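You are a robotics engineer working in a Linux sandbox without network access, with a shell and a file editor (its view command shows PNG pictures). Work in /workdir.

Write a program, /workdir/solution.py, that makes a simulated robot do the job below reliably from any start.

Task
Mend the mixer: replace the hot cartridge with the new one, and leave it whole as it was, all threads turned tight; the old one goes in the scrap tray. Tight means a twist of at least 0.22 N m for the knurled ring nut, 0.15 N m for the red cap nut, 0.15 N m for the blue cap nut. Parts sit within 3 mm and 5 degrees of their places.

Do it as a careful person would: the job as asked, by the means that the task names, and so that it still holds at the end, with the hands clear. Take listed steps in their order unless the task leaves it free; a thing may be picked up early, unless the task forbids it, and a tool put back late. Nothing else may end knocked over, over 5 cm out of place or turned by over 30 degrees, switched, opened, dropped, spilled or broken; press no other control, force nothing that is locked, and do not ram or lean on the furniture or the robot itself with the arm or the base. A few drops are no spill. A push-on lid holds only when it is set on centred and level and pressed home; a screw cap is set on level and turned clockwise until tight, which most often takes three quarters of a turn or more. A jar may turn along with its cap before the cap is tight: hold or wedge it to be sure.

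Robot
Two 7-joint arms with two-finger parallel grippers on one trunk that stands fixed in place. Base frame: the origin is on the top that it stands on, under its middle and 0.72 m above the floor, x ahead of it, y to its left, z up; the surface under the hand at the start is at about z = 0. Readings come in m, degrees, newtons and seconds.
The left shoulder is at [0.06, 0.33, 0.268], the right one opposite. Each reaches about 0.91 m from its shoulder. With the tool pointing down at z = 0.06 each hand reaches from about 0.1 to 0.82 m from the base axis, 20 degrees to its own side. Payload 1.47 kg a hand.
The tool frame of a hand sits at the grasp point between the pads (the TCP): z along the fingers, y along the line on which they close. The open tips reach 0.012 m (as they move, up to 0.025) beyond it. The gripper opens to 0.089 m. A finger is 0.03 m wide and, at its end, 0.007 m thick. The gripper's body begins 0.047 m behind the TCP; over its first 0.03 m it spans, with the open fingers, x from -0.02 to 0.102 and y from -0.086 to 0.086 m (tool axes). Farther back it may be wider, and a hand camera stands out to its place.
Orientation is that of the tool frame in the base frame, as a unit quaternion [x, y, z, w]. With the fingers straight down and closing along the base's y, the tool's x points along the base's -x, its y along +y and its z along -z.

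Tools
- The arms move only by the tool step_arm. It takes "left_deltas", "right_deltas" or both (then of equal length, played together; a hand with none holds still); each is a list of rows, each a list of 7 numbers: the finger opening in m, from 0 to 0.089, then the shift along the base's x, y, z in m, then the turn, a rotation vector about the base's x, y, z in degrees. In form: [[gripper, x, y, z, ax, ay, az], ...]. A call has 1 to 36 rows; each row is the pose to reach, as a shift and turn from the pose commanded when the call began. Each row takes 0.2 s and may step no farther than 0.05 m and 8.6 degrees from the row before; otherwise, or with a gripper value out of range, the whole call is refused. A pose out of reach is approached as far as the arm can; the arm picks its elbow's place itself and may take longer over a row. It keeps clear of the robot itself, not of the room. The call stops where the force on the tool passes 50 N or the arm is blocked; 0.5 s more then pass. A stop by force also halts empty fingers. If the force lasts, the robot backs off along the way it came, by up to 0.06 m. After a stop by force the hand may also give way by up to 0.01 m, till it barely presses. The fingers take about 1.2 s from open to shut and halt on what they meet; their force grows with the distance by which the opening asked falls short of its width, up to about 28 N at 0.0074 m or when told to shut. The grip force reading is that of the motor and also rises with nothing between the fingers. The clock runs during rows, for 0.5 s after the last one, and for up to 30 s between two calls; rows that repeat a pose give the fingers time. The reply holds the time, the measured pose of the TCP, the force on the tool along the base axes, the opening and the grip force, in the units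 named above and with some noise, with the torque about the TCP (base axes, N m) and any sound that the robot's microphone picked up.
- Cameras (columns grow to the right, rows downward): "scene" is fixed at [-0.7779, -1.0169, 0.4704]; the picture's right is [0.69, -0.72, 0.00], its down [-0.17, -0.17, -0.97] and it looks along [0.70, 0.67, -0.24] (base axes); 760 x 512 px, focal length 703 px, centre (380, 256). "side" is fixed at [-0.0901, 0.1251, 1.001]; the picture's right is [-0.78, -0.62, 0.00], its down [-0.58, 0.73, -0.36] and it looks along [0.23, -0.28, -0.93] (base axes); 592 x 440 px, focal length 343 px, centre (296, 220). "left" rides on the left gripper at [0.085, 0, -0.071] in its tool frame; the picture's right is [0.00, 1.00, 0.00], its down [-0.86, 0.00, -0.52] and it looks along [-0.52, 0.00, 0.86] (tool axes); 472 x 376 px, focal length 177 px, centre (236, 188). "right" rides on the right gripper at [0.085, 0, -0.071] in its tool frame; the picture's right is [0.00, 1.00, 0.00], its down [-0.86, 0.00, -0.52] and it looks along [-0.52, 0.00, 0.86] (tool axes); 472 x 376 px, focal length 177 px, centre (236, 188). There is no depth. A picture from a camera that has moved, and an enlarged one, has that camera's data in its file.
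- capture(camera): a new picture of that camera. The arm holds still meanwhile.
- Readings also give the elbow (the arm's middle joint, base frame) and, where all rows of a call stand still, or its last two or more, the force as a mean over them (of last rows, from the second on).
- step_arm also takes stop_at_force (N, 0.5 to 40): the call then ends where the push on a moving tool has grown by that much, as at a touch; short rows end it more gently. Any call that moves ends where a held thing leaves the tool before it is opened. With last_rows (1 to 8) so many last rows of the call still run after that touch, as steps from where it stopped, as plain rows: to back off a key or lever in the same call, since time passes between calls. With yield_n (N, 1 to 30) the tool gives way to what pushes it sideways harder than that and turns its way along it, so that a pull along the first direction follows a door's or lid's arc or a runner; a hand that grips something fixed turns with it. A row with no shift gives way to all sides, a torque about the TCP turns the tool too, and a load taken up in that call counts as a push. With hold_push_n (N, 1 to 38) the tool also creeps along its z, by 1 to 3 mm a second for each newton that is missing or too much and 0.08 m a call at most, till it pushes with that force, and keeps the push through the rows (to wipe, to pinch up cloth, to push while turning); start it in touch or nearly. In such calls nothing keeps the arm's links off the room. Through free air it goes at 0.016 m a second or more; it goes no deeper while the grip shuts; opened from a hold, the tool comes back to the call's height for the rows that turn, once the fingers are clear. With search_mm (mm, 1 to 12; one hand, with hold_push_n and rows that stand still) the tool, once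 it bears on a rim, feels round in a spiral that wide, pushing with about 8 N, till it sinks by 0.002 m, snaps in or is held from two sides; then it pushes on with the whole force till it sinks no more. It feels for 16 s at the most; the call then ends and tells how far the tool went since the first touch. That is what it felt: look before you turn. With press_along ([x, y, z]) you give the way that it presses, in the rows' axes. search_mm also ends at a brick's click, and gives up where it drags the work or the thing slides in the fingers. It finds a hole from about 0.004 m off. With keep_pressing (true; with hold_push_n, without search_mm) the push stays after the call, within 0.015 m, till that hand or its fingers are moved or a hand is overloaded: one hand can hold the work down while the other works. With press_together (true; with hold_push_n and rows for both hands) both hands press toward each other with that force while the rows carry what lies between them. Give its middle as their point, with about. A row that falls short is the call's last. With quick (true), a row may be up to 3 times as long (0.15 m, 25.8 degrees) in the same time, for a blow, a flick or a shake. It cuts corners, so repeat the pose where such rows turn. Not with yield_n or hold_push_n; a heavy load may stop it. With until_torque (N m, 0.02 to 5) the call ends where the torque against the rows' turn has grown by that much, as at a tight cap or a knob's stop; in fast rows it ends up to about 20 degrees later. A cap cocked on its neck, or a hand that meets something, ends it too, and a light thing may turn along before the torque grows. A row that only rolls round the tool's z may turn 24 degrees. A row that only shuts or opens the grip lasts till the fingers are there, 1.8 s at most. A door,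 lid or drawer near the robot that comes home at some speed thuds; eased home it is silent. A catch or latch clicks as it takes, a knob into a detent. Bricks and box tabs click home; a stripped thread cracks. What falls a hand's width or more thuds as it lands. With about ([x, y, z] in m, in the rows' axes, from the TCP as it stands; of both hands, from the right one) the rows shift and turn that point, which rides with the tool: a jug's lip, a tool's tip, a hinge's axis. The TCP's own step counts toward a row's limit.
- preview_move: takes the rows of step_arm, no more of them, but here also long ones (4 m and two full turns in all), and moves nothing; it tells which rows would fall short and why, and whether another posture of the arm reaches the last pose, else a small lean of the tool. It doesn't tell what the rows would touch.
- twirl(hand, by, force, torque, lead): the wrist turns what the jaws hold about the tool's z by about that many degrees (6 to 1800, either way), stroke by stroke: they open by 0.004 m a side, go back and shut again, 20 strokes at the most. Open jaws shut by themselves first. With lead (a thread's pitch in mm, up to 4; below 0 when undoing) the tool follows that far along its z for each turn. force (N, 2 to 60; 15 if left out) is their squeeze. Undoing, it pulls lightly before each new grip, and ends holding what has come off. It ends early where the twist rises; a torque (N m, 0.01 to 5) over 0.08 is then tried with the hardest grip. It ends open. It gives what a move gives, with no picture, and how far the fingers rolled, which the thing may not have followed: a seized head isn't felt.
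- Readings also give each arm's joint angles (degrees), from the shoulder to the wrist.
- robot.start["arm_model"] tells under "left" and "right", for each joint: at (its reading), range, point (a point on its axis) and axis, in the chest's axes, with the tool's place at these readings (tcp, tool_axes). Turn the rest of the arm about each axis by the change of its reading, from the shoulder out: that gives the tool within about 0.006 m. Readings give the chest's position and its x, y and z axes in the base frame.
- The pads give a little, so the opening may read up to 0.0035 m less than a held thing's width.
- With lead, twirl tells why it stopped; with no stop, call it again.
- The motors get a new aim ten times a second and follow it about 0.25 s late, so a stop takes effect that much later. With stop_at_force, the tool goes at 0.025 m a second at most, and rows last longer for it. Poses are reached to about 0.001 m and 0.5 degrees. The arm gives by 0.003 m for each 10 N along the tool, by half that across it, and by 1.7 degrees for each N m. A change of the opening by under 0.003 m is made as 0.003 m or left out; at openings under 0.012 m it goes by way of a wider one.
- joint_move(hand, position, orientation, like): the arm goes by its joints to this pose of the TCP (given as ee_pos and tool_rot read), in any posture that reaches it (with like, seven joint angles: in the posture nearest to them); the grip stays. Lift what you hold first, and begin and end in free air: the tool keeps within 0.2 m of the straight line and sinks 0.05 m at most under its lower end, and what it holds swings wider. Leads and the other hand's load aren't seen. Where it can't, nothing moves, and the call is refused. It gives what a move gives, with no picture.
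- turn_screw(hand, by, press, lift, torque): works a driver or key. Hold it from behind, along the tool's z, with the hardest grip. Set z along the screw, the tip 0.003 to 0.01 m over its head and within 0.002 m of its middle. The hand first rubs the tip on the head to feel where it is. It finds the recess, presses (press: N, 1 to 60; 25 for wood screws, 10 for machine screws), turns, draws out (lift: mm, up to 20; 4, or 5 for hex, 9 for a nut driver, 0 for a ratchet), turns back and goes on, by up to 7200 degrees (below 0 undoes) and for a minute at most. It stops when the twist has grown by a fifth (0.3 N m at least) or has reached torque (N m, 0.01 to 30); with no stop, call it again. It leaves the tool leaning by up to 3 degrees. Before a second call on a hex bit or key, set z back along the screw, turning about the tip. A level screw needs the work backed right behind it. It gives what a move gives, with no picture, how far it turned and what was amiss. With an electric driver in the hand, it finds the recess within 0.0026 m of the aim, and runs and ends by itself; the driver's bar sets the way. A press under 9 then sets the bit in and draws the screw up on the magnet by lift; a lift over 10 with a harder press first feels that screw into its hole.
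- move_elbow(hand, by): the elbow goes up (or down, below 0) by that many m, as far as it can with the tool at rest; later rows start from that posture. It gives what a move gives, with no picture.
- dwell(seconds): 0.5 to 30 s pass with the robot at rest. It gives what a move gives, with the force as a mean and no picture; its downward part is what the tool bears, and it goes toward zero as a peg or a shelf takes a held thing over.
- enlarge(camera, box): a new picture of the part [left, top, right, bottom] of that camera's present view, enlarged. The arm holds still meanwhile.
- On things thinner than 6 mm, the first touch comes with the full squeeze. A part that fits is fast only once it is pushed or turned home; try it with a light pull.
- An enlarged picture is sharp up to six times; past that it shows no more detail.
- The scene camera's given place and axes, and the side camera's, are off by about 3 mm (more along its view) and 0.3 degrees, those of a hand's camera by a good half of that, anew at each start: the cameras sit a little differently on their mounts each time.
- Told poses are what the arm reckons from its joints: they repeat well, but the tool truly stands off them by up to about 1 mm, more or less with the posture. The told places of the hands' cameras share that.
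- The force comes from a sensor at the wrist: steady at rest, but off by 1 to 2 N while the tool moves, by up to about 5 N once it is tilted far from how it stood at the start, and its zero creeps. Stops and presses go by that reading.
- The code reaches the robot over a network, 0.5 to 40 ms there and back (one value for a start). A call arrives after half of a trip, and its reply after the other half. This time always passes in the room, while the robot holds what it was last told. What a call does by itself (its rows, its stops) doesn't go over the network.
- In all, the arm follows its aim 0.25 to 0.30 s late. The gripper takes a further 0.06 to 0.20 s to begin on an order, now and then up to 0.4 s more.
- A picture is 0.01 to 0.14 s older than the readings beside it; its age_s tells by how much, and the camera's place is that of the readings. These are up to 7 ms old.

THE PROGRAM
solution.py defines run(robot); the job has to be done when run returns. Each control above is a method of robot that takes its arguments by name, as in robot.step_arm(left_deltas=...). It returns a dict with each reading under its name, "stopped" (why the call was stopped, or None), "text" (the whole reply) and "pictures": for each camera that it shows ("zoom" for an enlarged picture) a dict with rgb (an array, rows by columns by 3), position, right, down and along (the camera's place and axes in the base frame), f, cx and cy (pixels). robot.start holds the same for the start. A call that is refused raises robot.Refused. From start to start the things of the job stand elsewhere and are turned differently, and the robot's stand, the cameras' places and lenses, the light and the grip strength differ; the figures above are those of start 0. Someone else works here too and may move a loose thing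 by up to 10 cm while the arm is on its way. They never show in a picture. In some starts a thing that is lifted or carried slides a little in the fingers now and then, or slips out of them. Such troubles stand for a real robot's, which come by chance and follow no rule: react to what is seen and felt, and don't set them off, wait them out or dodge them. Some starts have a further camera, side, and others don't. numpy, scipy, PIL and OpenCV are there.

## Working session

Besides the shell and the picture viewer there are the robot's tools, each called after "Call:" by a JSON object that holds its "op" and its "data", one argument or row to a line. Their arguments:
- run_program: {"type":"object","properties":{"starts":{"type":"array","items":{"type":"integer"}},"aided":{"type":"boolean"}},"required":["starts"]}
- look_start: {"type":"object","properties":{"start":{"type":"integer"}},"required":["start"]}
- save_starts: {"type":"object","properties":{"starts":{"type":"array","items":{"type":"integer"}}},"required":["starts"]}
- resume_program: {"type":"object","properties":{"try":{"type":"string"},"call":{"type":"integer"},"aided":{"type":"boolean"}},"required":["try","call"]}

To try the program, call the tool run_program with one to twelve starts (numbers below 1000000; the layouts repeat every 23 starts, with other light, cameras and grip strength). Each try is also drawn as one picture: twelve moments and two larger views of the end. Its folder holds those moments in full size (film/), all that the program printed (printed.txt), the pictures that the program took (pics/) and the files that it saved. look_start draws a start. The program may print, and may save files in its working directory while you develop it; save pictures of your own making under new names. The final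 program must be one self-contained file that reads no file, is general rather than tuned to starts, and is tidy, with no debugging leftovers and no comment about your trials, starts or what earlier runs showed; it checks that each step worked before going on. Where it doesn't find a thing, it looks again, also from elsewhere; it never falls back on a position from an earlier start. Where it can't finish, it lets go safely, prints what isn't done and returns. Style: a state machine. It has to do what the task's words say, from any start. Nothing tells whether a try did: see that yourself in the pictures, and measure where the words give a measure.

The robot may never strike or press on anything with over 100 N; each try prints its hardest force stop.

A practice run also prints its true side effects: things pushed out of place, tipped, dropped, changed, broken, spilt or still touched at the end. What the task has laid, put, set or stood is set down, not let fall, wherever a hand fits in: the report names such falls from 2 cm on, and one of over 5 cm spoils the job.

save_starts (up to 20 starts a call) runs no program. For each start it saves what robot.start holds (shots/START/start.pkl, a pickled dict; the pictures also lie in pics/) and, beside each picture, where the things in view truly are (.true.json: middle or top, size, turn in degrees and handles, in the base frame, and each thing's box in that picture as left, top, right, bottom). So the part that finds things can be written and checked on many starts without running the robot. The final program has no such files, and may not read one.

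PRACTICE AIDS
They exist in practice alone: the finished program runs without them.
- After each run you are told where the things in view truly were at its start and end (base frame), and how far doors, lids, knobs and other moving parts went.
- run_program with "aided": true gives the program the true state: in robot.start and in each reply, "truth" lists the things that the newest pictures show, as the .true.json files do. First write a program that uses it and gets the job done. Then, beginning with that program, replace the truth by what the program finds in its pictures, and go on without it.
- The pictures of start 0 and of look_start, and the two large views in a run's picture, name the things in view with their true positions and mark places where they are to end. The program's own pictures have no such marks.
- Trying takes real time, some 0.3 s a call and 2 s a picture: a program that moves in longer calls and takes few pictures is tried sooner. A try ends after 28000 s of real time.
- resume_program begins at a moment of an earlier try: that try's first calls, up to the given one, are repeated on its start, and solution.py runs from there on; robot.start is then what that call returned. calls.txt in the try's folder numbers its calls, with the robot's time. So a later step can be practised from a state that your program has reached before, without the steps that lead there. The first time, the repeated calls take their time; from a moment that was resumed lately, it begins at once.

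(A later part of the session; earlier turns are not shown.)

```bash
cd /workdir && cat src/d_parts.py
```

```text
# ------------------------------------------------------------------------ the mixer and its parts


class Place(enum.Enum):
    SCREWED = "screwed on the valve"
    ON_VALVE = "on the valve"
    PROUD = "in the valve, but maybe not home"
    IN_HAND = "in the hand"
    ON_BENCH = "on the bench"
    IN_TRAY = "in the scrap tray"
    LOST = "lost from sight"


@dataclass(frozen=True)
class Reach:
    """How a hand gets at a part on a valve: leaning by tilt, from any side between two yaws."""
    tilt: float
    low: float
    high: float

    @property
    def middle(self):
        return (self.low + self.high) / 2


class Use(enum.IntEnum):
    """What a grip is good for, the best first."""
    FIT = enum.auto()       # putting the part on the valve
    STAND = enum.auto()     # standing it on its foot
    SHIFT = enum.auto()     # laying it where it is easier to get at
    FREE = enum.auto()      # the same, from a tight corner


@dataclass(frozen=True)
class Pick:
    """How a hand takes a part from the bench."""
    grip: Pose              # of the tool, in the part's frame
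    back: np.ndarray        # the way back from it
    width: float            # of the part between the fingers
    gape: float             # their opening on the way there
    use: Use


@dataclass(eq=False)
class Part:
    """A round part. Its own frame lies in the middle of its foot, with z along its axis."""
    name: str
    radius: float
    height: float
    seat: float             # the height of its foot when it is in place on the valve
    hold: float             # how far above its foot the fingers end when they hold it
    width: float            # its width there
    tight: float = 0.0      # the twist that its thread needs, in N m
    rod: float = 0.0        # how far a rod stands out from its axis, along its x
    over: float = 0.0       # the height that its foot must pass to come off the valve
    leeway: float = .008    # stopped higher than this over its seat, it has caught on an edge
    place: Place = Place.ON_VALVE
    pose: Pose = None       # where it was last seen or put
    home: Pose = None       # where it sits in the whole mixer
    reach: Reach = None
    undone: float = 0.0     # how far it has been turned back from tight
    proud: float = 0.0      # how far over its seat it was felt to have stuck

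    @property
    def middle(self):
        return self.pose.world(UP * self.height / 2)

    @property
    def span(self):
        """How far it reaches from its middle."""
        return max(self.height / 2, self.radius, self.rod)

    @property
    def loose(self):
        """Its pose when it lies on the valve without being screwed down."""
        return self.home.raised(THREAD_LENGTH if self.tight else self.proud)

    @property
    def lifted(self):
        """Its pose when it hangs just clear of the valve."""
        return self.home.raised(self.over + TRAVEL_ROOM - self.seat)

    @property
    def gape(self):
        """The opening with which the fingers pass round it."""
        return 2 * self.radius + .014

    @property
    def ease(self):
        """The opening with which they just clear it where they hold it."""
        return self.width + .009

    def grip(self, yaw, tilt):
        """The tool's pose in the part's frame."""
        return grip_pose(UP * (self.hold + FINGER_WIDTH / 2 * np.sin(np.radians(tilt))), yaw, tilt, self.width)

    @property
    def steady(self):
        """How far it may lean when it is let go, and still settle on its foot."""
        return 44.0 if self.rod else 30.0 if self.height < 2 * self.radius else 0.0

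    @property
    def push_fit(self):
        return self.over == NECK_TOP

    @property
    def cupped(self):
        """Whether it looks alike both ways round, but for the mouth in its foot."""
        return bool(self.steady) and not self.rod

    def reversed(self, pose):
        """The same pose, end for end."""
        return pose.turned(pose.axes[:, 1] * 180, pose.world(UP * self.height / 2))

    def turning_grip(self, up, next_up, share, roll):
        """A grip for turning it from one side up to another: the hand lies between the two, by
        share, and the finger tips reach as deep as the bench lets them both before and after."""
        across = unit(np.cross(up, next_up))
        back = turn(across * np.degrees(np.arccos(up @ next_up)) * share) @ up
        axes = np.column_stack([np.cross(back, across), across, -back]) @ turn(UP * roll)
        floors = [self.hold if side[2] > .99 else TIP_ROOM + self.underside(side) for side in (up, next_up)]
        levels = floors + FINGER_WIDTH / 2 * np.abs(np.array([up, next_up]) @ axes[:, 0])
        levels[1] += 2 * self.radius * max(0, -back @ next_up)
        tips = np.linalg.solve([up, next_up, across], vec(levels, 0))
        return Pose(tips + back * tip_reach(self.width), axes)

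    def face_grips(self, up):
        """Grips on the upper half of its two faces, for a lever that lies on its rim."""
        at = UP * self.height / 2 + up * (.005 + tip_reach(self.height))
        return [Pose(at, np.column_stack([np.cross(up, across), across, -up])) for across in (UP, -UP)]

    def odd_grips(self, up):
        """All manner of grips, with their widths and costs, for lifting it with any side up from a tight corner."""
        sides = [side for side in (heading(bearing(up) + yaw) for yaw in range(0, 360, 15)) if abs(side @ up) < .55]
        holds = [(UP * z, 2 * self.radius if z < CARTRIDGE_BODY else self.width, side) for side in sides
                 for z in np.linspace(.005, self.height - .005, 2 + int(self.height / .012))]
        for sign in (-1, 1):
            holds += [(UP * self.height / 2, self.height, UP * sign)] * bool(abs(up[2]) < .7)
            holds += [(vec(x, 0, ROD_HEIGHT), 2 * ROD_RADIUS, vec(0, sign, 0)) for x in np.arange(.035, self.rod, .018)]
        for (middle, width, across), tilt, shift in product(holds, range(-60, 61, 12), (0, -.011, .011)):
            back = turn(across * tilt) @ unit(up - across * (up @ across))
            axes = np.column_stack([np.cross(back, across), across, -back])
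            point = middle + axes[:, 0] * shift
            corner = np.abs(up @ axes) @ vec(FINGER_WIDTH / 2, width / 2 + .01, 0)
            depth = min(.005, (point @ up - corner - self.underside(up) - LEAST_TIP_ROOM) / (back @ up))
            if depth > .002:
                cost = abs(shift) / 4 + (1 - back @ up) / 100 + abs(across @ up) / 100
                yield Pose(point + back * (tip_reach(width) - depth), axes), width, cost

    def underside(self, up):
        """The level of its lowest point, with some side up."""
        rims = (0, self.radius), (min(self.height, CARTRIDGE_BODY), self.radius), (self.height, self.width / 2)
        return min(height * up[2] - radius * length(up[:2]) for height, radius in rims)

    def skin(self, pose):
        """Points all over its wall."""
        heights = np.linspace(0, self.height, 7)
        radii = np.where(heights < CARTRIDGE_BODY, self.radius, self.width / 2)
        return pose.world(np.array([UP * height + heading(yaw) * radius
                                    for height, radius in zip(heights, radii) for yaw in range(0, 360, 20)]))

    def balls(self, pose):
        inset = min(self.radius, self.height / 2)
        count = int(np.ceil((self.height - 2 * inset) / self.radius)) + 1
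        balls = [(0, 0, z, self.radius + .002) for z in np.linspace(inset, self.height - inset, count)]
        balls += [(x, 0, self.height / 2, .005) for x in np.arange(self.rod, self.radius, -.008)]
        balls = np.array(balls)
        return np.column_stack([pose.world(balls[:, :3]), balls[:, 3]])

    def solids(self, pose):
        solids = [Cylinder(pose.at, pose.world(UP * self.height), self.width / 2)]
        if self.height > CARTRIDGE_BODY:
            solids += [Cylinder(pose.at, pose.world(UP * top), radius)
                       for top, radius in ((CARTRIDGE_BODY, self.radius), (SEAL_TOP, SEAL_RADIUS))]
        if self.rod:
            solids.append(Cylinder(*pose.world(np.array([[0, 0, ROD_HEIGHT], [self.rod, 0, ROD_HEIGHT]])), ROD_RADIUS))
        return solids


@dataclass(frozen=True)
class Load:
    part: Part
    pose: Pose      # of the part, in the tool's frame
    width: float    # where the fingers hold it
    gape: float     # the opening that lets it go


def standing(foot, yaw=0.0):
    return Pose(foot, turn(UP * yaw))


def laid(part, floor, side, yaw, lean):
    """A part that leans over a point on a floor, with its top toward yaw and one side of it up."""
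    axes = turn(UP * yaw) @ turn(vec(0, lean, 0)) @ turn(UP * (180 - bearing(side)))
    return Pose(floor - axes[:, 2] * (1, 1, 0) * part.height / 2 - UP * part.underside(axes[2]), axes)


def make_parts():
    return (Part("red cap nut", .012, .016, .098, .002, .024, over=STEM_TOP, tight=.15, leeway=.003,
                 place=Place.SCREWED),
            Part("lever", .014, .018, .080, .003, .028, over=STEM_TOP, rod=.058),
            Part("shroud", .023, .036, .044, .011, .046, over=STEM_TOP),
            Part("ring nut", .019, .026, .045, .004, .038, over=STEM_TOP, tight=.22, place=Place.SCREWED),
            Part("old cartridge", .01, .078, .030, .05, .008, over=NECK_TOP),
            Part("new cartridge", .01, .078, .030, .05, .008, over=NECK_TOP, leeway=.0255, place=Place.ON_BENCH))


THREAD_LENGTH = .004
TIP_ROOM, LEAST_TIP_ROOM = .004, .0028      # between the finger tips and the bench
CARTRIDGE_BODY, SEAL_TOP, SEAL_RADIUS, PUSH_FIT = .037, .047, .007, .022
VALVE_SPACING = .15
ROD_HEIGHT, ROD_RADIUS = .009, .0035
CAP_TOP, STEM_TOP, NECK_TOP, FLANGE_TOP = .114, .108, .059, .044
PLATE_SIZE = vec(.14, .28, .008)
SPOUT = ((0, 0), (.12, 0), (.146, -.013), (.161, -.032), (.166, -.05), (.166, -.105), (.158, -.122), (.138, -.131),
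         (.106, -.131), (.086, -.131))


def mixer_solids(mixer):
    """The fixed bulk of the mixer. Its frame lies under the hot valve, with -y toward the cold one."""
    middle, cold = -VALVE_SPACING / 2, mixer.world(vec(0, -VALVE_SPACING, 0))
    spout = mixer.world(np.array([vec(x, y + middle, .028) for x, y in SPOUT]))
    return [box(mixer.world(vec(0, middle, 0)), PLATE_SIZE * (1, 1, 2), bearing(mixer.axes[:, 0])),
            post(mixer.at, .024, FLANGE_TOP), post(cold, .024, .08), post(cold, .0145, CAP_TOP),
            Cylinder(cold + UP * .089, cold + mixer.axes @ vec(-.058, 0, .089), .004),
            Cylinder(mixer.at + UP * .028, cold + UP * .028, .012),
            Cylinder(spout[0], spout[0] + mixer.axes[:, 0] * .055, .015),
            Cylinder(*spout[-2:], .011), *(Cylinder(a, b, .0095) for a, b in zip(spout, spout[1:]))]


def neck_solid(mixer):
    return post(mixer.at, .015, NECK_TOP)


TRAY_SIZE, TRAY_FLOOR = vec(.10, .13, .03), .004


def tray_solids(tray):
    """The tray's floor and walls. Its frame lies under its middle, with y along its length."""
    yaw, (wide, long, high) = bearing(tray.axes[:, 0]), TRAY_SIZE
    return [box(tray.at, (wide, long, 2 * TRAY_FLOOR), yaw),
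            *(box(tray.world(vec(side * wide / 2, 0, 0)), (.008, long, 2 * high), yaw) for side in (-1, 1)),
            *(box(tray.world(vec(0, side * long / 2, 0)), (wide, .008, 2 * high), yaw) for side in (-1, 1))]


RACK_SIZE, CUP_PLACES, CUP_RADIUS, CUP_TOP = vec(.044, .148, .006), (-.05, 0, .05), .014, .018


def rack_solids(rack):
    """The rack's base and cups. Its frame lies under its middle, with y along its length."""
    return [box(rack.at, RACK_SIZE * (1, 1, 2), bearing(rack.axes[:, 0])),
            *(post(rack.world(vec(0, y, 0)), CUP_RADIUS, CUP_TOP) for y in CUP_PLACES)]


BENCH_EDGE = -.125      # on the robot's side, from the middle of the mixer


def bench_limits(mixer):
    """Bounds that keep the arms over the bench and off the walls round it."""
    middle = mixer.world(vec(0, -VALVE_SPACING / 2, 0))
    return [Block([(middle + mixer.axes @ edge, -(mixer.axes @ edge))])
            for edge in (vec(.545, 0, 0), vec(0, .71, 0), vec(0, -.8, 0))]


LEAFLET_WIDTH, LEAFLET_DEPTH, LEAFLET_HEIGHT, LEAFLET_LEAN = .42, .195, .265, .144
LEAFLET_PROP, LEAFLET_FOOT, LEAFLET_SPARE = .30, .002, .004


def leaflet_solids(foot):
    """The leaflet's panel and its prop. The frame lies in the middle of its lower edge, with x toward its back."""
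    face, back = unit(vec(-LEAFLET_HEIGHT, 0, LEAFLET_LEAN)), vec(1, 0, 0)
    solids = []
    for width, rear in ((LEAFLET_WIDTH, (face * -.004, -face)), (LEAFLET_PROP, (back * LEAFLET_DEPTH, back))):
        faces = [(np.zeros(3), face), (UP * LEAFLET_HEIGHT, UP), rear]
        faces += [(vec(0, side * width / 2, 0), vec(0, side, 0)) for side in (-1, 1)]
        solids.append(Block([(foot.world(point + way * LEAFLET_SPARE), foot.axes @ way) for point, way in faces]))
    return solids
```

```bash
cd /workdir && for r in 055 056 057 058 059; do echo == $r; ls runs/${r}_start195 | tr '\n' ' '; echo; cut -c1-200 runs/${r}_start195/log.txt 2>/dev/null | head -24; cut -c1-200 runs/${r}_start195/printed.txt | head -24; done; cat dev2.py | head -60
```

```text
== 055
calls.txt film film.png log.txt pics printed.txt solution.py 
  #1 step_4 r t=904.7 p=[0.0738, 0.2193, 0.1119] F=[-0.3, 0.5, 0.4] Mz=0.03 o=0.0259 g=27.7 q=[80, 18, 3, 119, 35, 37, 91]   
  #2 step_2 r t=905.7 p=[0.0746, 0.2197, 0.1118] F=[-0.3, 0.4, 0.7] Mz=0.04 o=0.0259 g=27.5 q=[79, 19, 4, 116, 33, 41, 86]   
  #3 step_1 r t=908.3 p=[0.0746, 0.2197, 0.1118] F=[-0.1, 0.4, 0.6] Mz=0.03 o=0.0371 g=0.0 q=[79, 19, 4, 116, 33, 41, 86]   
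  #4 step_2 r t=909.4 p=[0.0746, 0.2201, 0.1578] F=[-0.1, 0.5, 0.4] Mz=0.02 o=0.0371 g=0.0 q=[79, 15, 3, 114, 30, 46, 90]   
[0.0655 0.2248 0.0805] 24 -35.078582616769395 Reach(tilt=24, low=np.float64(135.0), high=np.float64(155.0))
open hand yaw -35.1 aim -35.1 Mz 0.04 o 0.041 [([0.044, 0.231, 0.089], -103.0, 0)]
gripped hand yaw -35.1 aim -35.0 Mz 0.03 o 0.0259 [([0.044, 0.23, 0.089], -103.0, 0)]
turned hand yaw -28.9 aim -29.0 Mz 0.04 o 0.0259 [([0.044, 0.227, 0.089], -97.0, 0)]
dwelt hand yaw -28.9 aim -29.0 Mz 0.04 o 0.0259 [([0.044, 0.227, 0.089], -97.0, 0)]
let go hand yaw -29.0 aim -29.0 Mz 0.03 o 0.0371 [([0.044, 0.227, 0.089], -97.0, 0)]
backed off hand yaw -29.0 aim -29.0 Mz 0.02 o 0.0371 [([0.044, 0.227, 0.089], -97.0, 0)]
== 056
calls.txt film film.png log.txt pics printed.txt solution.py 
  #1 step_4 r t=905.1 p=[0.0736, 0.2189, 0.1111] F=[0.0, 0.7, 0.3] Mz=0.04 o=0.0259 g=27.9 q=[80, 18, 3, 119, 35, 37, 91]   
  #2 step_2 r t=906.0 p=[0.0742, 0.2194, 0.1111] F=[0.1, 1.0, 0.5] Mz=0.02 o=0.0259 g=27.6 q=[79, 19, 4, 116, 34, 40, 86]   
  #3 step_1 r t=908.7 p=[0.0741, 0.2194, 0.1113] F=[-0.3, 0.4, 0.5] Mz=0.02 o=0.0371 g=0.1 q=[79, 19, 4, 116, 34, 40, 86]   
  #4 step_2 r t=909.6 p=[0.0747, 0.2192, 0.1567] F=[-0.2, 0.2, 0.3] Mz=0.0 o=0.0371 g=0.1 q=[79, 14, 3, 115, 30, 46, 90]   
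  #5 joint r t=910.8 p=[0.1109, 0.2007, 0.1567] F=[0.0, 0.3, 0.2] Mz=0.02 o=0.0371 g=0.1 q=[79, 14, 1, 112, 18, 52, 86]   
  #6 joint r t=911.9 p=[0.0085, 0.1613, 0.155] F=[0.1, 0.5, 0.4] Mz=0.02 o=0.0371 g=0.0 q=[86, 13, 8, 112, 5, 61, 81]   
  #7 joint r t=912.8 p=[-0.0338, 0.1957, 0.2186] F=[-0.4, 0.6, 0.3] Mz=0.0 o=0.0371 g=0.1 q=[98, 12, 2, 103, 0, 64, 80]   
  #8 joint l t=918.3 p=[-0.072, 0.6666, 0.3698] F=[0.5, 0.1, 1.6] Mz=-0.02 o=0.0889 g=0.1 q=[-107, -2, -6, 94, 2, 111, 23]   
  #9 joint l t=920.1 p=[0.2269, 0.6172, 0.3285] F=[0.4, -0.6, 1.3] Mz=-0.01 o=0.0889 g=0.2 q=[-57, -9, -5, 109, 3, 102, 26]   
  #10 DECLINED joint_move was refused: it found no way there; nothing moved
  #11 DECLINED joint_move was refused: it found no way there; nothing moved
  #12 step_6 l t=921.8 p=[0.321, 0.5064, 0.305] F=[0.2, -0.7, 1.0] Mz=-0.02 o=0.0889 g=0.0 q=[-45, -13, 7, 117, 5, 98, 25]   
  #13 DECLINED joint_move was refused: it found no way there; nothing moved
  #14 step_6 l t=923.8 p=[0.3427, 0.4509, 0.2948] F=[-0.1, -0.8, 0.8] Mz=-0.03 o=0.0889 g=0.1 q=[-52, -16, 22, 120, 8, 97, 22]   
  #15 DECLINED joint_move was refused: it found no way there; nothing moved
  #16 DECLINED joint_move was refused: it found no way there; nothing moved
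  #17 step_6 l t=924.9 p=[0.3429, 0.4494, 0.2947] F=[-0.1, -0.7, 0.8] Mz=-0.02 o=0.0889 g=0.1 q=[-52, -16, 22, 120, 8, 97, 22]   
  #18 DECLINED joint_move was refused: it found no way there; nothing moved
  #19 DECLINED joint_move was refused: it found no way there; nothing moved
  #20 step_3 l t=926.0 p=[0.3429, 0.4495, 0.2947] F=[-0.1, -0.7, 0.9] Mz=-0.02 o=0.0889 g=0.0 q=[-52, -16, 22, 120, 8, 97, 22]   
  #21 DECLINED joint_move was refused: it found no way there; nothing moved
  #22 DECLINED joint_move was refused: it found no way there; nothing moved
  #23 step_3 l t=927.3 p=[0.3428, 0.4495, 0.2947] F=[0.0, -0.9, 0.7] Mz=-0.04 o=0.0889 g=0.1 q=[-52, -16, 22, 120, 8, 97, 22]   
  #24 DECLINED joint_move was refused: it found no way there; nothing moved
[0.0655 0.2248 0.0805] 24 -35.078582616769395 Reach(tilt=24, low=np.float64(135.0), high=np.float64(155.0))
open hand yaw -35.1 aim -35.1 Mz 0.04 o 0.041 [([0.044, 0.231, 0.089], -103.0, 0)]
gripped hand yaw -35.1 aim -35.0 Mz 0.04 o 0.0259 [([0.044, 0.23, 0.089], -103.0, 0)]
turned hand yaw -29.0 aim -29.0 Mz 0.02 o 0.0259 [([0.043, 0.227, 0.089], -97.0, 0)]
dwelt hand yaw -29.0 aim -29.0 Mz 0.02 o 0.0259 [([0.043, 0.227, 0.089], -97.0, 0)]
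let go hand yaw -29.0 aim -29.0 Mz 0.02 o 0.0371 [([0.043, 0.227, 0.089], -97.0, 0)]
backed off hand yaw -29.1 aim -29.0 Mz 0.0 o 0.0371 [([0.043, 0.227, 0.089], -97.0, 0)]
view hand yaw 20.0 aim 20.0 Mz 0.0 o 0.0371 [([0.043, 0.227, 0.089], -97.0, 0)]
joint_move [-0.072   0.6666  0.3698][0.5 0.1 1.6] hand yaw 19.9 aim 20.0 Mz 0.01 o 0.0371 [([0.043, 0.227, 0.089], -97.0, 0)]
joint_move [0.2269 0.6172 0.3285][ 0.4 -0.6  1.3] hand yaw 19.9 aim 20.0 Mz 0.01 o 0.0371 [([0.043, 0.227, 0.089], -97.0, 0)]
step_arm [0.321  0.5064 0.305 ][ 0.2 -0.7  1. ] hand yaw 19.9 aim 20.0 Mz 0.01 o 0.0371 [([0.043, 0.227, 0.089], -97.0, 0)]
step_arm [0.3427 0.4509 0.2948][-0.1 -0.8  0.8] hand yaw 19.9 aim 20.0 Mz 0.01 o 0.0371 [([0.043, 0.227, 0.089], -97.0, 0)]
step_arm [0.3429 0.4494 0.2947][-0.1 -0.7  0.8] hand yaw 19.9 aim 20.0 Mz 0.01 o 0.0371 [([0.043, 0.227, 0.089], -97.0, 0)]
step_arm [0.3429 0.4495 0.2947][-0.1 -0.7  0.9] hand yaw 19.9 aim 20.0 Mz 0.01 o 0.0371 [([0.043, 0.227, 0.089], -97.0, 0)]
step_arm [0.3428 0.4495 0.2947][ 0.  -0.9  0.7] hand yaw 19.9 aim 20.0 Mz 0.01 o 0.0371 [([0.043, 0.227, 0.089], -97.0, 0)]
step_arm [0.3428 0.4495 0.2947][-0.1 -0.9  0.8] hand yaw 19.9 aim 20.0 Mz 0.0 o 0.0371 [([0.043, 0.227, 0.089], -97.0, 0)]
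step_arm [0.3413 0.4367 0.2919][ 0.  -0.8  0.9] hand yaw 19.9 aim 20.0 Mz 0.01 o 0.0371 [([0.043, 0.227, 0.089], -97.0, 0)]
Traceback (most recent call last):
  File "solution.py", line 2376, in run
    m.come_to_valve(lever)
== 057
calls.txt film film.png log.txt pics printed.txt solution.py 
  #1 step_4 r t=905.2 p=[0.0738, 0.2193, 0.1119] F=[-0.2, 0.4, 0.2] Mz=0.02 o=0.0259 g=27.7 q=[80, 18, 3, 119, 35, 37, 91]   
  #2 step_2 r t=906.1 p=[0.0746, 0.2197, 0.1118] F=[-0.4, 0.5, 0.3] Mz=0.03 o=0.0259 g=27.5 q=[79, 19, 4, 116, 33, 41, 86]   
  #3 step_1 r t=908.8 p=[0.0746, 0.2197, 0.1118] F=[-0.2, 0.4, 0.3] Mz=0.03 o=0.0371 g=0.0 q=[79, 19, 4, 116, 33, 41, 86]   
  #4 step_2 r t=909.7 p=[0.0746, 0.2198, 0.157] F=[0.0, 0.4, 0.2] Mz=0.02 o=0.0371 g=0.0 q=[79, 15, 3, 114, 30, 46, 90]   
  #5 joint r t=910.9 p=[0.1108, 0.2007, 0.1568] F=[-0.4, 0.4, 0.1] Mz=0.02 o=0.0371 g=0.0 q=[79, 14, 1, 112, 18, 52, 86]   
  #6 joint r t=912.6 p=[0.0089, 0.1616, 0.1551] F=[0.0, 0.6, 0.3] Mz=0.02 o=0.0371 g=0.0 q=[86, 14, 8, 111, 5, 61, 81]   
  #7 joint r t=913.5 p=[-0.0333, 0.1957, 0.2181] F=[-0.1, 0.5, 0.2] Mz=0.01 o=0.0371 g=0.1 q=[97, 13, 3, 103, -1, 64, 81]   
  #8 step_1 r t=915.5 p=[-0.0337, 0.1958, 0.2182] F=[-0.1, 0.5, 0.5] Mz=0.01 o=0.041 g=0.0 q=[97, 13, 3, 103, -1, 64, 81]   
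  #9 joint r t=916.8 p=[0.0557, 0.1862, 0.1671] F=[-0.1, 0.6, 0.5] Mz=0.02 o=0.041 g=0.0 q=[81, 10, 5, 116, 15, 52, 92]   
  #10 joint r t=917.8 p=[0.0736, 0.2188, 0.1578] F=[-0.1, 0.2, 0.4] Mz=0.01 o=0.041 g=0.1 q=[78, 13, 5, 117, 30, 43, 96]   
  #11 step_12 r t=920.8 p=[0.0739, 0.2187, 0.1113] F=[-0.2, 0.5, 0.6] Mz=0.03 o=0.041 g=0.1 q=[80, 18, 3, 119, 34, 37, 92] {'stop_a': 5}  
[0.0655 0.2248 0.0805] 24 -35.078582616769395 Reach(tilt=24, low=np.float64(135.0), high=np.float64(155.0))
open hand yaw -35.1 aim -35.1 Mz 0.04 o 0.041 [([0.044, 0.231, 0.089], -103.0, 0)]
gripped hand yaw -35.1 aim -35.0 Mz 0.02 o 0.0259 [([0.044, 0.23, 0.089], -103.0, 0)]
turned hand yaw -29.0 aim -29.0 Mz 0.03 o 0.0259 [([0.044, 0.227, 0.089], -97.0, 0)]
dwelt hand yaw -29.0 aim -29.0 Mz 0.03 o 0.0259 [([0.044, 0.227, 0.089], -97.0, 0)]
let go hand yaw -29.0 aim -29.0 Mz 0.03 o 0.0371 [([0.044, 0.227, 0.089], -97.0, 0)]
backed off hand yaw -29.1 aim -29.0 Mz 0.02 o 0.0371 [([0.044, 0.227, 0.089], -97.0, 0)]
view hand yaw 19.7 aim 20.0 Mz 0.01 o 0.0371 [([0.044, 0.227, 0.089], -97.0, 0)]
step_arm [-0.0337  0.1958  0.2182][-0.1  0.5  0.5] hand yaw 19.8 aim 20.0 Mz 0.01 o 0.041 [([0.044, 0.227, 0.089], -97.0, 0)]
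joint_move [0.0557 0.1862 0.1671][-0.1  0.6  0.5] hand yaw -15.6 aim 20.0 Mz 0.02 o 0.041 [([0.044, 0.227, 0.089], -97.0, 0)]
joint_move [0.0736 0.2188 0.1578][-0.1  0.2  0.4] hand yaw -35.2 aim -15.4 Mz 0.01 o 0.041 [([0.044, 0.227, 0.089], -97.0, 0)]
step_arm [0.0739 0.2187 0.1113][-0.2  0.5  0.6] hand yaw -35.1 aim -35.0 Mz 0.03 o 0.041 [([0.044, 0.227, 0.089], -97.0, 0)]
== 058
calls.txt film film.png printed.txt solution.py 
time: 895.3
left_ee_pos: [-0.4987, 0.5353, 0.3121]
left_tool_rot: [-0.021, 1.0, 0.001, 0.002]
left_ft_force: [-0.6, 0.3, 1.0]
left_moment: [-0.01, -0.08, 0.0]
left_opening: 0.0889
left_finger_force: 0.0
left_joint angles: [-156.3, 25.2, -5.2, 69.8, 2.4, 85.3, 21.2]
left_elbow: [-0.0989, 0.3949, 0.5109]
right_ee_pos: [0.0002, 0.1757, 0.1412]
right_tool_rot: [0.978, -0.125, -0.163, 0.04]
right_ft_force: [-0.2, 0.4, 0.7]
right_moment: [-0.07, -0.08, 0.03]
right_opening: 0.041
right_finger_force: 0.0
right_joint angles: [83.5, 14.9, 6.5, 114.1, 21.4, 55.3, 91.4]
right_elbow: [0.0679, -0.2039, 0.5379]
chest position: [-0.0001, -0.0001, 0.2679]
chest axes: [[1.0, 0.0, 0.0], [0.0, 1.0, 0.0], [0.0, 0.0, 1.0]]
== 059
calls.txt film film.png printed.txt solution.py 
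time: 896.9
left_ee_pos: [-0.4988, 0.5353, 0.3121]
left_tool_rot: [-0.021, 1.0, 0.001, 0.002]
left_ft_force: [-0.6, 0.2, 1.0]
left_moment: [0.0, -0.08, -0.01]
left_opening: 0.0889
left_finger_force: 0.0
left_joint angles: [-156.3, 25.2, -5.2, 69.7, 2.4, 85.3, 21.2]
left_elbow: [-0.0989, 0.3949, 0.5109]
right_ee_pos: [0.0964, 0.203, 0.1941]
right_tool_rot: [0.967, -0.201, -0.14, -0.07]
right_ft_force: [-0.5, 0.4, 0.3]
right_moment: [-0.09, -0.09, 0.01]
right_opening: 0.041
right_finger_force: 0.0
right_joint angles: [78.3, 8.3, 2.7, 115.9, 20.5, 48.6, 91.8]
right_elbow: [0.0769, -0.2369, 0.5499]
chest position: [-0.0001, -0.0001, 0.2679]
chest axes: [[1.0, 0.0, 0.0], [0.0, 1.0, 0.0], [0.0, 0.0, 1.0]]
import time as _time
np.set_printoptions(precision=4,suppress=True,linewidth=200)
_say=print
def _log(*a): open('log.txt','a').write(' '.join(map(str,a))+'\n')
def print(*a):
    _log('!!',*a);_say(*a)
_call=Rig.call
def _logged(self,control,**k):
    self.n=getattr(self,'n',0)+1
    try: r=_call(self,control,**k)
    except Declined as e:
        _log(f'  #{self.n} DECLINED',str(e)[:150]);raise
    if control in('step_arm','joint_move','dwell'):
        h=k.get('hand') or ('left' if 'left_deltas' in k else 'right')
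        rows=k.get(h+'_deltas',[])
        opt={a[:6]:b for a,b in k.items() if a in('stop_at_force','until_torque','hold_push_n','search_mm')}
        ex=[l[:200] for l in r['text'].split('\n') if not l.startswith(('left','right','time','chest','stopped','truth'))]
        _log(f"  #{self.n} {control[:5]}{len(rows) or ''} {h[0]} t={r['time']} p={r[h+'_ee_pos']} F={r[h+'_ft_force']} Mz={r[h+'_moment'][2]} o={r[h+'_opening']} g={r[h+'_finger_force']} q={[round(x) for x in r[h+'_joint angles']]} {opt or ''} {r['stopped'] or ''} {ex or ''}")
    return r
Rig.call=_logged
def _wrap(name):
    f=getattr(Mender,name)
    def g(self):
        _log(f"@ {name} {self.part.name if self.jobs else ''} call {getattr(self.rig,'n',0)} t={self.rig.reading['time']} cpu={_time.process_time():.0f}")
        return f(self)
    setattr(Mender,name,g)
for _s in State:
    if _s.name not in('DONE','NEXT_JOB'): _wrap(_s.name.lower())
```

```bash
cd /workdir && cat src/f_eyes.py
```

```text
# -------------------------------------------------------------------------------------- the eyes

PALM = np.s_[-31:-4, 150:320]   # where a hand's camera sees the grey of its own gripper
TILE = .04
LEANS = (25, 40), (55, 70), (110, 125), (140, 155)
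END_ON = .55                    # the least cosine at which the end of a part is seen well
MOUTH = .26                     # a ring that is clearer than this is the mouth in its foot


class Eyes:
    """Finds things in the pictures of the hands' cameras."""

    def __init__(self, rig):
        self.rig = rig
        self.greys, self.overviews = {}, {}
        self.offsets = {hand: np.zeros(3) for hand in SIDE}     # of a camera from its told place, in the tool's axes
        self.floors = {}                                        # the poses and sizes of low, flat things
        self.doubts = []                                        # parts, and places where they were missed
        self.gauge = None                                       # the tool's axes when it last saw the valve

    def picture(self, arm, shot):
        return Picture(shot, self.greys[arm.hand], arm.pose.axes @ self.offsets[arm.hand])

    def close_up(self, arm, point, reach):
        """An enlarged picture of what lies within reach of a point."""
        overview, tool = self.overviews[arm.hand]
        point, size = tool.world(arm.pose.local(point)), np.array(overview.tone.shape[1::-1])
        span = overview.project(point + np.vstack([np.eye(3), -np.eye(3)]) * reach)
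        half = size * min(.5, (np.ptp(span, axis=0) / size).max() / 2)
        middle = np.clip(span.mean(axis=0), half, size - half)
        reply = self.rig.call("enlarge", camera=arm.hand, box=[round(x) for x in vec(middle - half, middle + half)])
        return self.picture(arm, reply["pictures"]["zoom"])

    def survey(self):
        """Where the mixer, the tray, the leaflet and the rack stand, seen from high above."""
        for hand, arm in self.rig.arms.items():
            shot = self.rig.call("capture", camera=hand)["pictures"][hand]
            self.greys.setdefault(hand, np.median(shot["rgb"][PALM], axis=(0, 1)))
            self.overviews[hand] = self.picture(arm, shot), arm.pose
        mixer = self.find(mixer_shape, range(-30, 31, 6), .008, .15, vec(0, -VALVE_SPACING / 2, 0))
        tray = self.find(tray_shape, range(0, 180, 12), .01, .085)
        leaflet = self.find(leaflet_shape, range(-48, 49, 4), .012, .25)
        rack = self.find(rack_shape, range(0, 180, 10), .008, .09)
        self.floors = {"plate": (mixer and mixer.moved(mixer.axes[:, 1] * -VALVE_SPACING / 2), PLATE_SIZE),
                       "tray": (tray, vec(TRAY_SIZE[:2], TRAY_FLOOR)), "rack": (rack, RACK_SIZE),
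                       "leaflet": (leaflet and leaflet.moved(leaflet.axes[:, 0] * LEAFLET_DEPTH / 2),
                                   vec(LEAFLET_DEPTH, LEAFLET_WIDTH, LEAFLET_FOOT))}
        return mixer, tray, leaflet, rack

    def find(self, shape, yaws, step, radius, middle=np.zeros(3)):
        """The pose of a big thing anywhere on the bench, or None."""
        poses = [standing(vec(.24, y, 0), yaw) for y in (-.42, 0, .42) for yaw in yaws]
        rough = fit([overview for overview, _ in self.overviews.values()], shape, poses, .22, step).pose
        pictures = [self.close_up(arm, rough.world(middle), radius + .03) for arm in self.rig.arms.values()]
        return refine(pictures, shape, rough, step, radius, middle).sure

    def mixer(self, arm, rough, cap):
        """The mixer's pose from near by: its yaw by the whole, its place by the cap on the hot valve."""
        middle = vec(0, -VALVE_SPACING / 2, 0)
        whole = refine([self.close_up(arm, rough.world(middle), .17)], mixer_shape, rough, .004, .15, middle).pose
        picture = self.close_up(arm, whole.world(UP * CAP_TOP), .04)
        found = refine([picture], partial(part_shape, cap), whole.raised(cap.seat), .003).sure
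        self.gauge = arm.pose.axes
        return found and found.raised(-cap.seat)

    def correct(self, arm, error):
        """Takes into account how far the valve truly is from where the arm's camera showed it."""
        self.offsets[arm.hand] = self.offsets[arm.hand] + error @ self.gauge

    def tray(self, arm, rough):
        picture = self.close_up(arm, rough.at, .2)
        poses = [rough.turned(UP * yaw, rough.at) for yaw in range(0, 180, 12)]
        tray = refine([picture], tray_shape, fit([picture], tray_shape, poses, .12, .01).pose, .008, .085).sure
        self.floors["tray"] = tray, self.floors["tray"][1]
        return tray

    def in_tray(self, part, arm, tray):
        """Whether enough of a part's colour is seen inside the tray."""
        picture, shifts = self.close_up(arm, tray.at, .1), grid(TRAY_SIZE[1] / 2, .001)
        inside = tray.world(shifts[np.abs(shifts[:, 0]) < TRAY_SIZE[0] / 2] + UP * TRAY_SIZE[2] / 2)
        return picture.sample(picture.colours[LOOKS[part.name].colour], inside[None]).sum() > 250

    def floor(self, point):
        """The point under a point on which a part would rest there."""
        tops = [size[2] for pose, size in self.floors.values()
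                if pose and np.all(np.abs(pose.local(point))[:2] < size[:2] / 2 + .005)]
        return vec(point[:2], max(tops, default=0))

    def part_picture(self, part, arm, middle):
        return self.close_up(arm, middle, part.span + .025)

    def locate(self, part, arm, point):
        """The best sighting of a part that rests with its middle near a point."""
        middle, shape, floor = UP * part.height / 2, partial(part_shape, part), self.floor(point)
        picture = self.part_picture(part, arm, floor + middle)
        rough = [fit([picture], shape, [pose], max(TILE, part.rod) / 2, .0025) for pose in resting_poses(part, floor)]
        upright = [sighting for sighting in rough if not part.rod and abs(sighting.pose.axes[2, 2]) > .7]
        sightings = []
        for sighting in upright + sorted(rough[len(upright):], key=lambda sighting: -sighting.score)[:4]:
            pose, ray = sighting.pose, picture.eye - sighting.pose.world(middle)
            pose = pose.moved(ray / ray[2] * (self.floor(pose.world(middle)) - floor)[2])
            radius = part.span if part.rod or abs(pose.axes[2, 2]) < .7 else None
            sightings.append(refine([picture], shape, pose, .002, radius, middle))
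        best = best_of(Sighting(sighting.score * self.credit(part, sighting.pose, picture.eye), sighting.pose)
                       for sighting in sightings)
        if SURE / 3 < best.score < LIKELY and not part.rod:
            best = best_of([best, self.leaning(part, picture, floor)])
        return Sighting(best.score, self.right_way_round(part, picture, best.pose)) if part.cupped else best

    def leaning(self, part, picture, floor):
        """The best sighting of a part that has one end on a floor and the other against something."""
        shape, side, middle = partial(part_shape, part), vec(1, 0, 0), UP * part.height / 2
        props = self.rig.things("table", part.name) + TRUNK
        rough = [fit([picture], shape, [laid(part, floor, side, yaw, lean) for lean in leans], TILE, .004)
                 for yaw in range(0, 360, 15) for leans in LEANS]
        sightings = []
        for sighting in sorted(rough, key=lambda sighting: -sighting.score):
            if len(sightings) == 4 or min(prop.distance(part.skin(sighting.pose)).min() for prop in props) > .01:
                continue
            for step in (.003, .0015, .0007, .0003):
                axis, turns = sighting.pose.axes[:, 2], np.degrees(step / part.span) * np.arange(-2, 3)
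                poses = [laid(part, vec(sighting.pose.world(middle)[:2], floor[2]), side, yaw, lean)
                         for yaw in bearing(axis) + turns for lean in np.degrees(np.arccos(axis[2])) + turns]
                sighting = fit([picture], shape, poses, 2 * step, step)
            propped = min(prop.distance(part.skin(sighting.pose)).min() for prop in props) < .004
            sightings.append(Sighting(.9 * propped * sighting.score * self.credit(part, sighting.pose, picture.eye),
                                      sighting.pose))
        return best_of(sightings)

    def right_way_round(self, part, picture, pose):
        """Tells the ends of a cupped part apart by the mouth in its foot. In doubt, it points as it did."""
        middle, lies = UP * part.height / 2, abs(pose.axes[2, 2]) < .7
        poses = [refine([picture], partial(part_shape, part), end, .001, part.radius * lies, middle).pose
                 for end in (pose, part.reversed(pose))]
        toward = unit(picture.eye - pose.world(middle))
        foot_first, top_first = sorted(poses, key=lambda end: end.axes[:, 2] @ toward)
        expected = top_first.axes[:, 2] @ part.pose.axes[:, 2]
        if top_first.axes[:, 2] @ toward < END_ON:
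            return top_first if expected > 0 else foot_first
        mouth = picture.shows_ring(foot_first, LOOKS[part.name].holes[0])
        return foot_first if mouth > MOUTH + .08 * expected else top_first

    def end_on(self, part, arm):
        """The pose of a cupped part, the right way round, from a look at one of its ends."""
        seen = self.right_way_round(part, self.part_picture(part, arm, part.middle), part.pose)
        return part.pose if seen.axes[:, 2] @ part.pose.axes[:, 2] > 0 else part.reversed(part.pose)

    def credit(self, part, pose, eye):
        """How far a sighting is to be believed: a part is not seen off the bench, behind or inside
        anything, and less so where it has been missed before.

        A lever's rod looks like the spout, so it counts for less where that hides it.
        """
        middle = pose.world(UP * part.height / 2)
        bodies = self.screens("mixer", "neck", "rack", "robot's feet")
        screens = bodies + self.screens("leaflet", "walls") + TRUNK
        depth = -min(solid.distance(part.skin(pose)).min() for solid in bodies)
        misses = sum(other is part and length((point - middle)[:2]) < .025 for other, point in self.doubts)
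        there = float(self.on_bench(middle) and in_sight(middle[None], eye, screens, .15)[0])
        if part.rod:
            rod = pose.world(rod_lines(part, eye, [0])[0])
            there *= ramp(in_sight(rod, eye, self.screens("mixer")).mean(), -.7, .8)
        return there * ramp(depth, .012, .003) * .88 ** misses

    def on_bench(self, points):
        return self.floors["plate"][0].local(points)[..., 0] > BENCH_EDGE

    def screens(self, *names):
        return [solid for name in names for solid in self.rig.solids[name]]

    def still_there(self, part, arm):
        """Whether a part is where it was last seen, as far as the fingers let the camera see it."""
        picture = self.part_picture(part, arm, part.middle)
        sighting = refine([picture], partial(part_shape, part), part.pose, .003)
        return sighting.score > FAINT and sighting.pose.apart(part.pose) < .008

    def sag(self, arm):
        """How far the held cartridge is seen to have slid down in the fingers."""
        part, pose = arm.load.part, arm.pose.carrying(arm.load.pose)
        picture = self.part_picture(part, arm, pose.world(UP * CARTRIDGE_BODY / 2))
        poses = [pose.raised(-sag) for sag in np.arange(0, part.height - part.hold, .002)]
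        sighting = fit([picture], partial(part_shape, part), poses, .002, .001)
        return pose.at[2] - sighting.pose.at[2] if sighting.score > FAINT else 0.0

    def spot(self, part, arm, point, reach):
        """The best sighting of a part within reach of a point."""
        picture, shape = self.close_up(arm, point * (1, 1, 0), reach), partial(part_shape, part)
        colour, tiles = picture.colours[LOOKS[part.name].colour], grid(reach, TILE) + vec(point[:2], part.radius)
        tiles = tiles[picture.sample(colour, tiles[:, None] + grid(TILE, .002)).max(axis=1) > .7]
        tiles = tiles[in_sight(tiles, picture.eye, self.screens("leaflet", "walls"), .3) & self.on_bench(tiles)]
        rough = [fit([picture], shape, resting_poses(part, self.floor(tile)), TILE / 2, .004) for tile in tiles]
        tried, best = [], best_of([])
        for sighting in sorted(rough, key=lambda sighting: -sighting.score):
            middle = sighting.pose.world(UP * part.height / 2)
            if sighting.score < SURE / 6 or len(tried) == 5 or best.score > CERTAIN:
                break
            apart = all(length((middle - other)[:2]) > TILE / 2 for other in tried)
            if apart and in_sight(middle[None], picture.eye, self.screens("mixer", "neck") + TRUNK, .15)[0]:
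                tried.append(middle)
                best = best_of([best, self.locate(part, arm, middle)])
        return best

    def rod_yaw(self, lever, arm):
        """The way that the rod of the lever on the valve points, or None."""
        picture = self.close_up(arm, lever.home.world(vec(lever.rod / 2, 0, ROD_HEIGHT)), .05)
        shape = partial(rod_shape, lever)
        poses = [lever.home.turned(UP * yaw, lever.home.at) for yaw in range(-40, 41, 2)]
        pose = refine([picture], shape, fit([picture], shape, poses, .002, .001).pose, .0006, lever.rod / 2,
                      vec(lever.rod * .7, 0, 0)).sure
        return pose and bearing(pose.axes[:, 0])

    def bare_spots(self):
        """The places where the bench was seen to be bare."""
        spots = np.array([(x, y, 0) for x in np.arange(.16, .44, .02) for y in np.arange(-.6, .6, .02)])
        bare = [overview.sample(overview.colours["wood"], spots[:, None] + grid(.02, .004)).mean(axis=1)
                for overview, _ in self.overviews.values()]
        return spots[np.max(bare, axis=0) > .9]
```

```bash
cd /workdir && sed -n 380,520p runs/053_start195/calls.txt | cut -c1-150 | head -150
```

```text
380 864.8 s joint_move
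381 864.8 s enlarge
382 868.0 s step_arm
383 869.3 s step_arm
384 871.0 s step_arm
385 873.1 s joint_move
386 874.7 s joint_move
387 877.0 s joint_move
388 878.8 s joint_move
389 882.2 s step_arm
390 882.9 s step_arm
391 884.0 s step_arm
392 885.0 s step_arm
393 886.1 s step_arm
394 887.0 s step_arm
395 888.4 s joint_move
396 889.2 s joint_move
397 891.2 s joint_move
398 891.2 s enlarge
399 893.2 s step_arm
400 894.5 s joint_move
401 896.2 s joint_move
402 897.9 s joint_move
403 900.8 s step_arm
404 902.7 s step_arm
405 903.7 s step_arm
406 904.8 s step_arm
407 905.9 s step_arm
408 907.9 s joint_move
409 909.8 s joint_move
410 910.7 s joint_move
411 910.7 s enlarge
412 912.0 s step_arm
413 914.0 s joint_move
414 915.3 s joint_move
415 918.2 s step_arm
416 920.1 s step_arm
417 921.0 s step_arm
418 922.2 s step_arm
419 923.1 s step_arm
420 924.5 s joint_move
421 925.5 s joint_move
422 927.1 s joint_move
423 927.2 s enlarge
424 929.2 s step_arm
425 930.3 s joint_move
426 931.4 s joint_move
427 934.3 s step_arm
428 936.3 s step_arm
429 937.2 s step_arm
430 938.3 s step_arm
431 939.2 s step_arm
432 940.4 s joint_move
433 942.1 s joint_move
434 943.9 s joint_move
435 943.9 s enlarge
436 945.2 s step_arm
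437 946.4 s joint_move
438 947.4 s joint_move
439 948.3 s joint_move
440 951.3 s step_arm
441 953.2 s step_arm
442 954.1 s step_arm
443 955.2 s step_arm
444 956.2 s step_arm
445 957.4 s joint_move
446 958.5 s joint_move
447 959.5 s joint_move
448 959.5 s enlarge
449 960.8 s step_arm
450 962.8 s joint_move
451 963.8 s joint_move
452 966.8 s step_arm
453 968.7 s step_arm
454 970.4 s step_arm
455 971.5 s step_arm
456 972.6 s step_arm
457 973.9 s joint_move
458 974.9 s joint_move
459 975.8 s joint_move
460 975.8 s enlarge
461 977.1 s step_arm
462 978.6 s joint_move
463 979.6 s joint_move
464 982.5 s step_arm
465 984.5 s step_arm
466 985.4 s step_arm
467 986.3 s step_arm
468 987.4 s step_arm
469 988.7 s joint_move
470 989.7 s joint_move
471 989.7 s enlarge
472 991.0 s step_arm
473 992.3 s joint_move
474 993.4 s joint_move
475 996.3 s step_arm
476 998.3 s step_arm
477 999.2 s step_arm
478 1000.3 s step_arm
479 1001.2 s step_arm
480 1002.5 s joint_move
481 1003.4 s joint_move
482 1004.3 s joint_move
483 1004.4 s enlarge
484 1005.6 s step_arm
485 1006.8 s joint_move
486 1008.0 s joint_move
487 1008.8 s joint_move
488 1011.7 s step_arm
489 1013.7 s step_arm
490 1014.6 s step_arm
491 1015.9 s step_arm
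492 1016.8 s step_arm
493 1019.0 s joint_move
494 1020.9 s joint_move
495 1020.9 s enlarge
496 1022.2 s step_arm
497 1023.5 s joint_move
498 1024.6 s joint_move
499 1028.3 s step_arm
500 1030.2 s step_arm
501 1031.2 s step_arm
502 1032.3 s step_arm
503 1033.2 s step_arm
504 1034.4 s joint_move
505 1035.4 s joint_move
506 1036.5 s joint_move
507 1036.5 s enlarge
508 1037.8 s step_arm
509 1039.6 s joint_move
510 1041.3 s joint_move
511 1043.0 s joint_move
512 1046.0 s step_arm
513 1048.3 s step_arm
514 1049.2 s step_arm
515 1050.3 s step_arm
516 1051.2 s step_arm
517 1052.9 s joint_move
518 1054.7 s joint_move
519 1055.8 s joint_move
520 1055.8 s enlarge
```

```bash
cd /workdir && ls runs/053_start195/pics | tail -45 | tr '\n' ' '; echo; cat al.py; cat lib.py | head -40
```

```text
309_zoom.png 338_zoom.json 338_zoom.png 342_zoom.json 342_zoom.png 408_zoom.json 408_zoom.png 411_zoom.json 411_zoom.png 431_zoom.json 431_zoom.png 434_zoom.json 434_zoom.png 452_zoom.json 452_zoom.png 466_zoom.json 466_zoom.png 478_zoom.json 478_zoom.png 491_zoom.json 491_zoom.png 504_zoom.json 504_zoom.png 516_zoom.json 516_zoom.png 527_zoom.json 527_zoom.png 540_zoom.json 540_zoom.png 552_zoom.json 552_zoom.png 564_zoom.json 564_zoom.png 578_zoom.json 578_zoom.png 591_zoom.json 591_zoom.png 603_zoom.json 603_zoom.png 605_zoom.json 605_zoom.png 608_zoom.json 608_zoom.png 669_zoom.json 669_zoom.png 
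import pickle,glob,json,sys
exec(''.join(open(f).read() for f in sorted(glob.glob('src/[a-g]_*.py'))))
from PIL import Image
d='runs/053_start195/pics/'
fs=sorted(glob.glob(d+'*_zoom.png'));first=[f for f in sorted(glob.glob(d+'*_right.png'))]
grey=np.median(np.array(Image.open(first[1]).convert('RGB'))[PALM],axis=(0,1))
lever=make_parts()[1];lever.home=standing(vec(.0665,.2245,.08),180);ims=[]
for f in fs[-16:]:
    shot=json.load(open(f[:-3]+'json'));shot['rgb']=np.array(Image.open(f).convert('RGB'))
    pic=Picture(shot,grey,np.zeros(3));shape=partial(rod_shape,lever)
    poses=[lever.home.turned(UP*yaw,lever.home.at) for yaw in range(-40,41,2)]
    s=refine([pic],shape,fit([pic],shape,poses,.002,.001).pose,.0006,lever.rod/2,vec(lever.rod*.7,0,0))
    print(f[-12:-9],shot['position'],round(s.score,2),round(wrap(bearing(s.pose.axes[:,0])-180),1),s.pose.at.round(4))
    im=shot['rgb'].copy()
    for a,b in pic.project(s.pose.world(shape(s.pose.local(pic.eye),UP).outlines[0]))[::2]: cv2.line(im,tuple(map(int,a)),tuple(map(int,b)),(0,255,0),1)
    ims.append(cv2.resize(im,(354,282)))
Image.fromarray(np.vstack([np.hstack(ims[i:i+4]) for i in range(0,16,4)])).save('/tmp/z.png')
import numpy as np
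from scipy.spatial.transform import Rotation as Rot
np.set_printoptions(precision=4,suppress=True,linewidth=200)
def down(yaw):
    c,s=np.cos(np.radians(yaw)),np.sin(np.radians(yaw))
    return np.array([[c,s,0],[s,-c,0],[0,0,-1.]])
def quat(R): return Rot.from_matrix(R).as_quat().tolist()
def pose(r,h): return np.array(r[h+'_ee_pos']),Rot.from_quat(r[h+'_tool_rot']).as_matrix()
def rz(t): c,s=np.cos(t),np.sin(t); return np.array([[c,-s,0],[s,c,0],[0,0,1]])
def ry(t): c,s=np.cos(t),np.sin(t); return np.array([[c,0,s],[0,1,0],[-s,0,c]])
SG={'left':-1,'right':1}
OFF=np.array([[0,0,0],[0,0,0],[0,0,.293],[.0525,0,0],[-.0775,0,.3425],[0,0,0],[-.076,0,.097]])
def frames(h,q):
    q=np.radians(q);R=np.eye(3);p=np.array([.06,-.33*SG[h],.268]);F=[]
    for i in range(7):
        p=p+R@OFF[i];R=R@(rz(SG[h]*q[i]) if i%2==0 else ry(q[i]));F.append((p,R))
    F.append((p+R@[0,0,.15],R@np.diag([-1,-1,1.])))
    return F
LO=np.array([-175,-116,-175,-3,-175,-95,-175.]);HI=np.array([175,118,175,181,175,178,175.])
def ik(h,p,R,q0,fix=None):
    q=np.array(q0,float)
    for it in range(100):
        F=frames(h,q);P,Q=F[-1]
        e=np.r_[p-P,0.3*Rot.from_matrix(R@Q.T).as_rotvec()]
        if np.abs(e).max()<1e-5: return q
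        J=np.zeros((6,7))
        for i in range(7):
            a=F[i][1][:,2]*SG[h] if i%2==0 else F[i][1][:,1]
            J[:3,i]=np.cross(a,P-F[i][0]);J[3:,i]=0.3*a
        if fix is not None: J[:,fix]=0
        d=np.degrees(J.T@np.linalg.solve(J@J.T+1e-5*np.eye(6),e))
        q=np.clip(q+d*min(1,15/np.abs(d).max()),LO,HI)
    return None
def brief(r,h):
    return f"t={r['time']} p={r[h+'_ee_pos']} F={r[h+'_ft_force']} M={r[h+'_moment']} o={r[h+'_opening']} g={r[h+'_finger_force']} q={r[h+'_joint angles']} st={r['stopped']}"
def hand(yaw,tilt=0): return down(yaw)@ry(-np.radians(tilt))
def reach(w): return .012+np.sqrt(.055**2-(w/2-.009)**2)-.042
def tcp_for(T,R,w,xc=0): return np.array(T)-R@[xc,0,reach(w)]
```

```bash
cd /workdir && python3 al.py
```

```text
452 [0.0464, 0.2243, 0.2883] 0.66 -6.3 [0.0686 0.2244 0.08  ]
466 [0.0457, 0.2246, 0.2892] 0.64 -6.0 [0.0637 0.2252 0.08  ]
478 [0.0457, 0.2236, 0.2878] 0.64 -6.0 [0.0651 0.2245 0.08  ]
491 [0.0463, 0.2247, 0.288] 0.68 -6.9 [0.0679 0.2239 0.08  ]
504 [0.045, 0.2242, 0.2886] 0.66 -6.3 [0.0678 0.2241 0.08  ]
516 [0.0453, 0.2251, 0.2888] 0.66 -6.3 [0.0675 0.2251 0.08  ]
527 [0.0461, 0.2242, 0.2884] 0.65 -6.3 [0.0663 0.2243 0.08  ]
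540 [0.0453, 0.2251, 0.289] 0.67 -7.2 [0.0674 0.2238 0.08  ]
552 [0.046, 0.2237, 0.2886] 0.64 -6.0 [0.0645 0.2245 0.08  ]
564 [0.0454, 0.2253, 0.2889] 0.66 -6.9 [0.064  0.2249 0.08  ]
578 [0.0463, 0.2245, 0.2889] 0.64 -5.7 [0.0642 0.2246 0.08  ]
591 [0.0463, 0.2254, 0.2883] 0.62 -2.5 [0.0679 0.2233 0.08  ]
603 [0.0451, 0.2242, 0.2886] 0.62 -2.0 [0.0653 0.2232 0.08  ]
605 [0.2007, 0.2204, 0.2076] 0.01 -44.1 [0.0604 0.2182 0.08  ]
608 [0.3191, 0.152, 0.1067] 0.01 -44.1 [0.0604 0.2182 0.08  ]
669 [0.046, 0.2249, 0.2888] 0.62 -1.7 [0.0682 0.2237 0.08  ]
```

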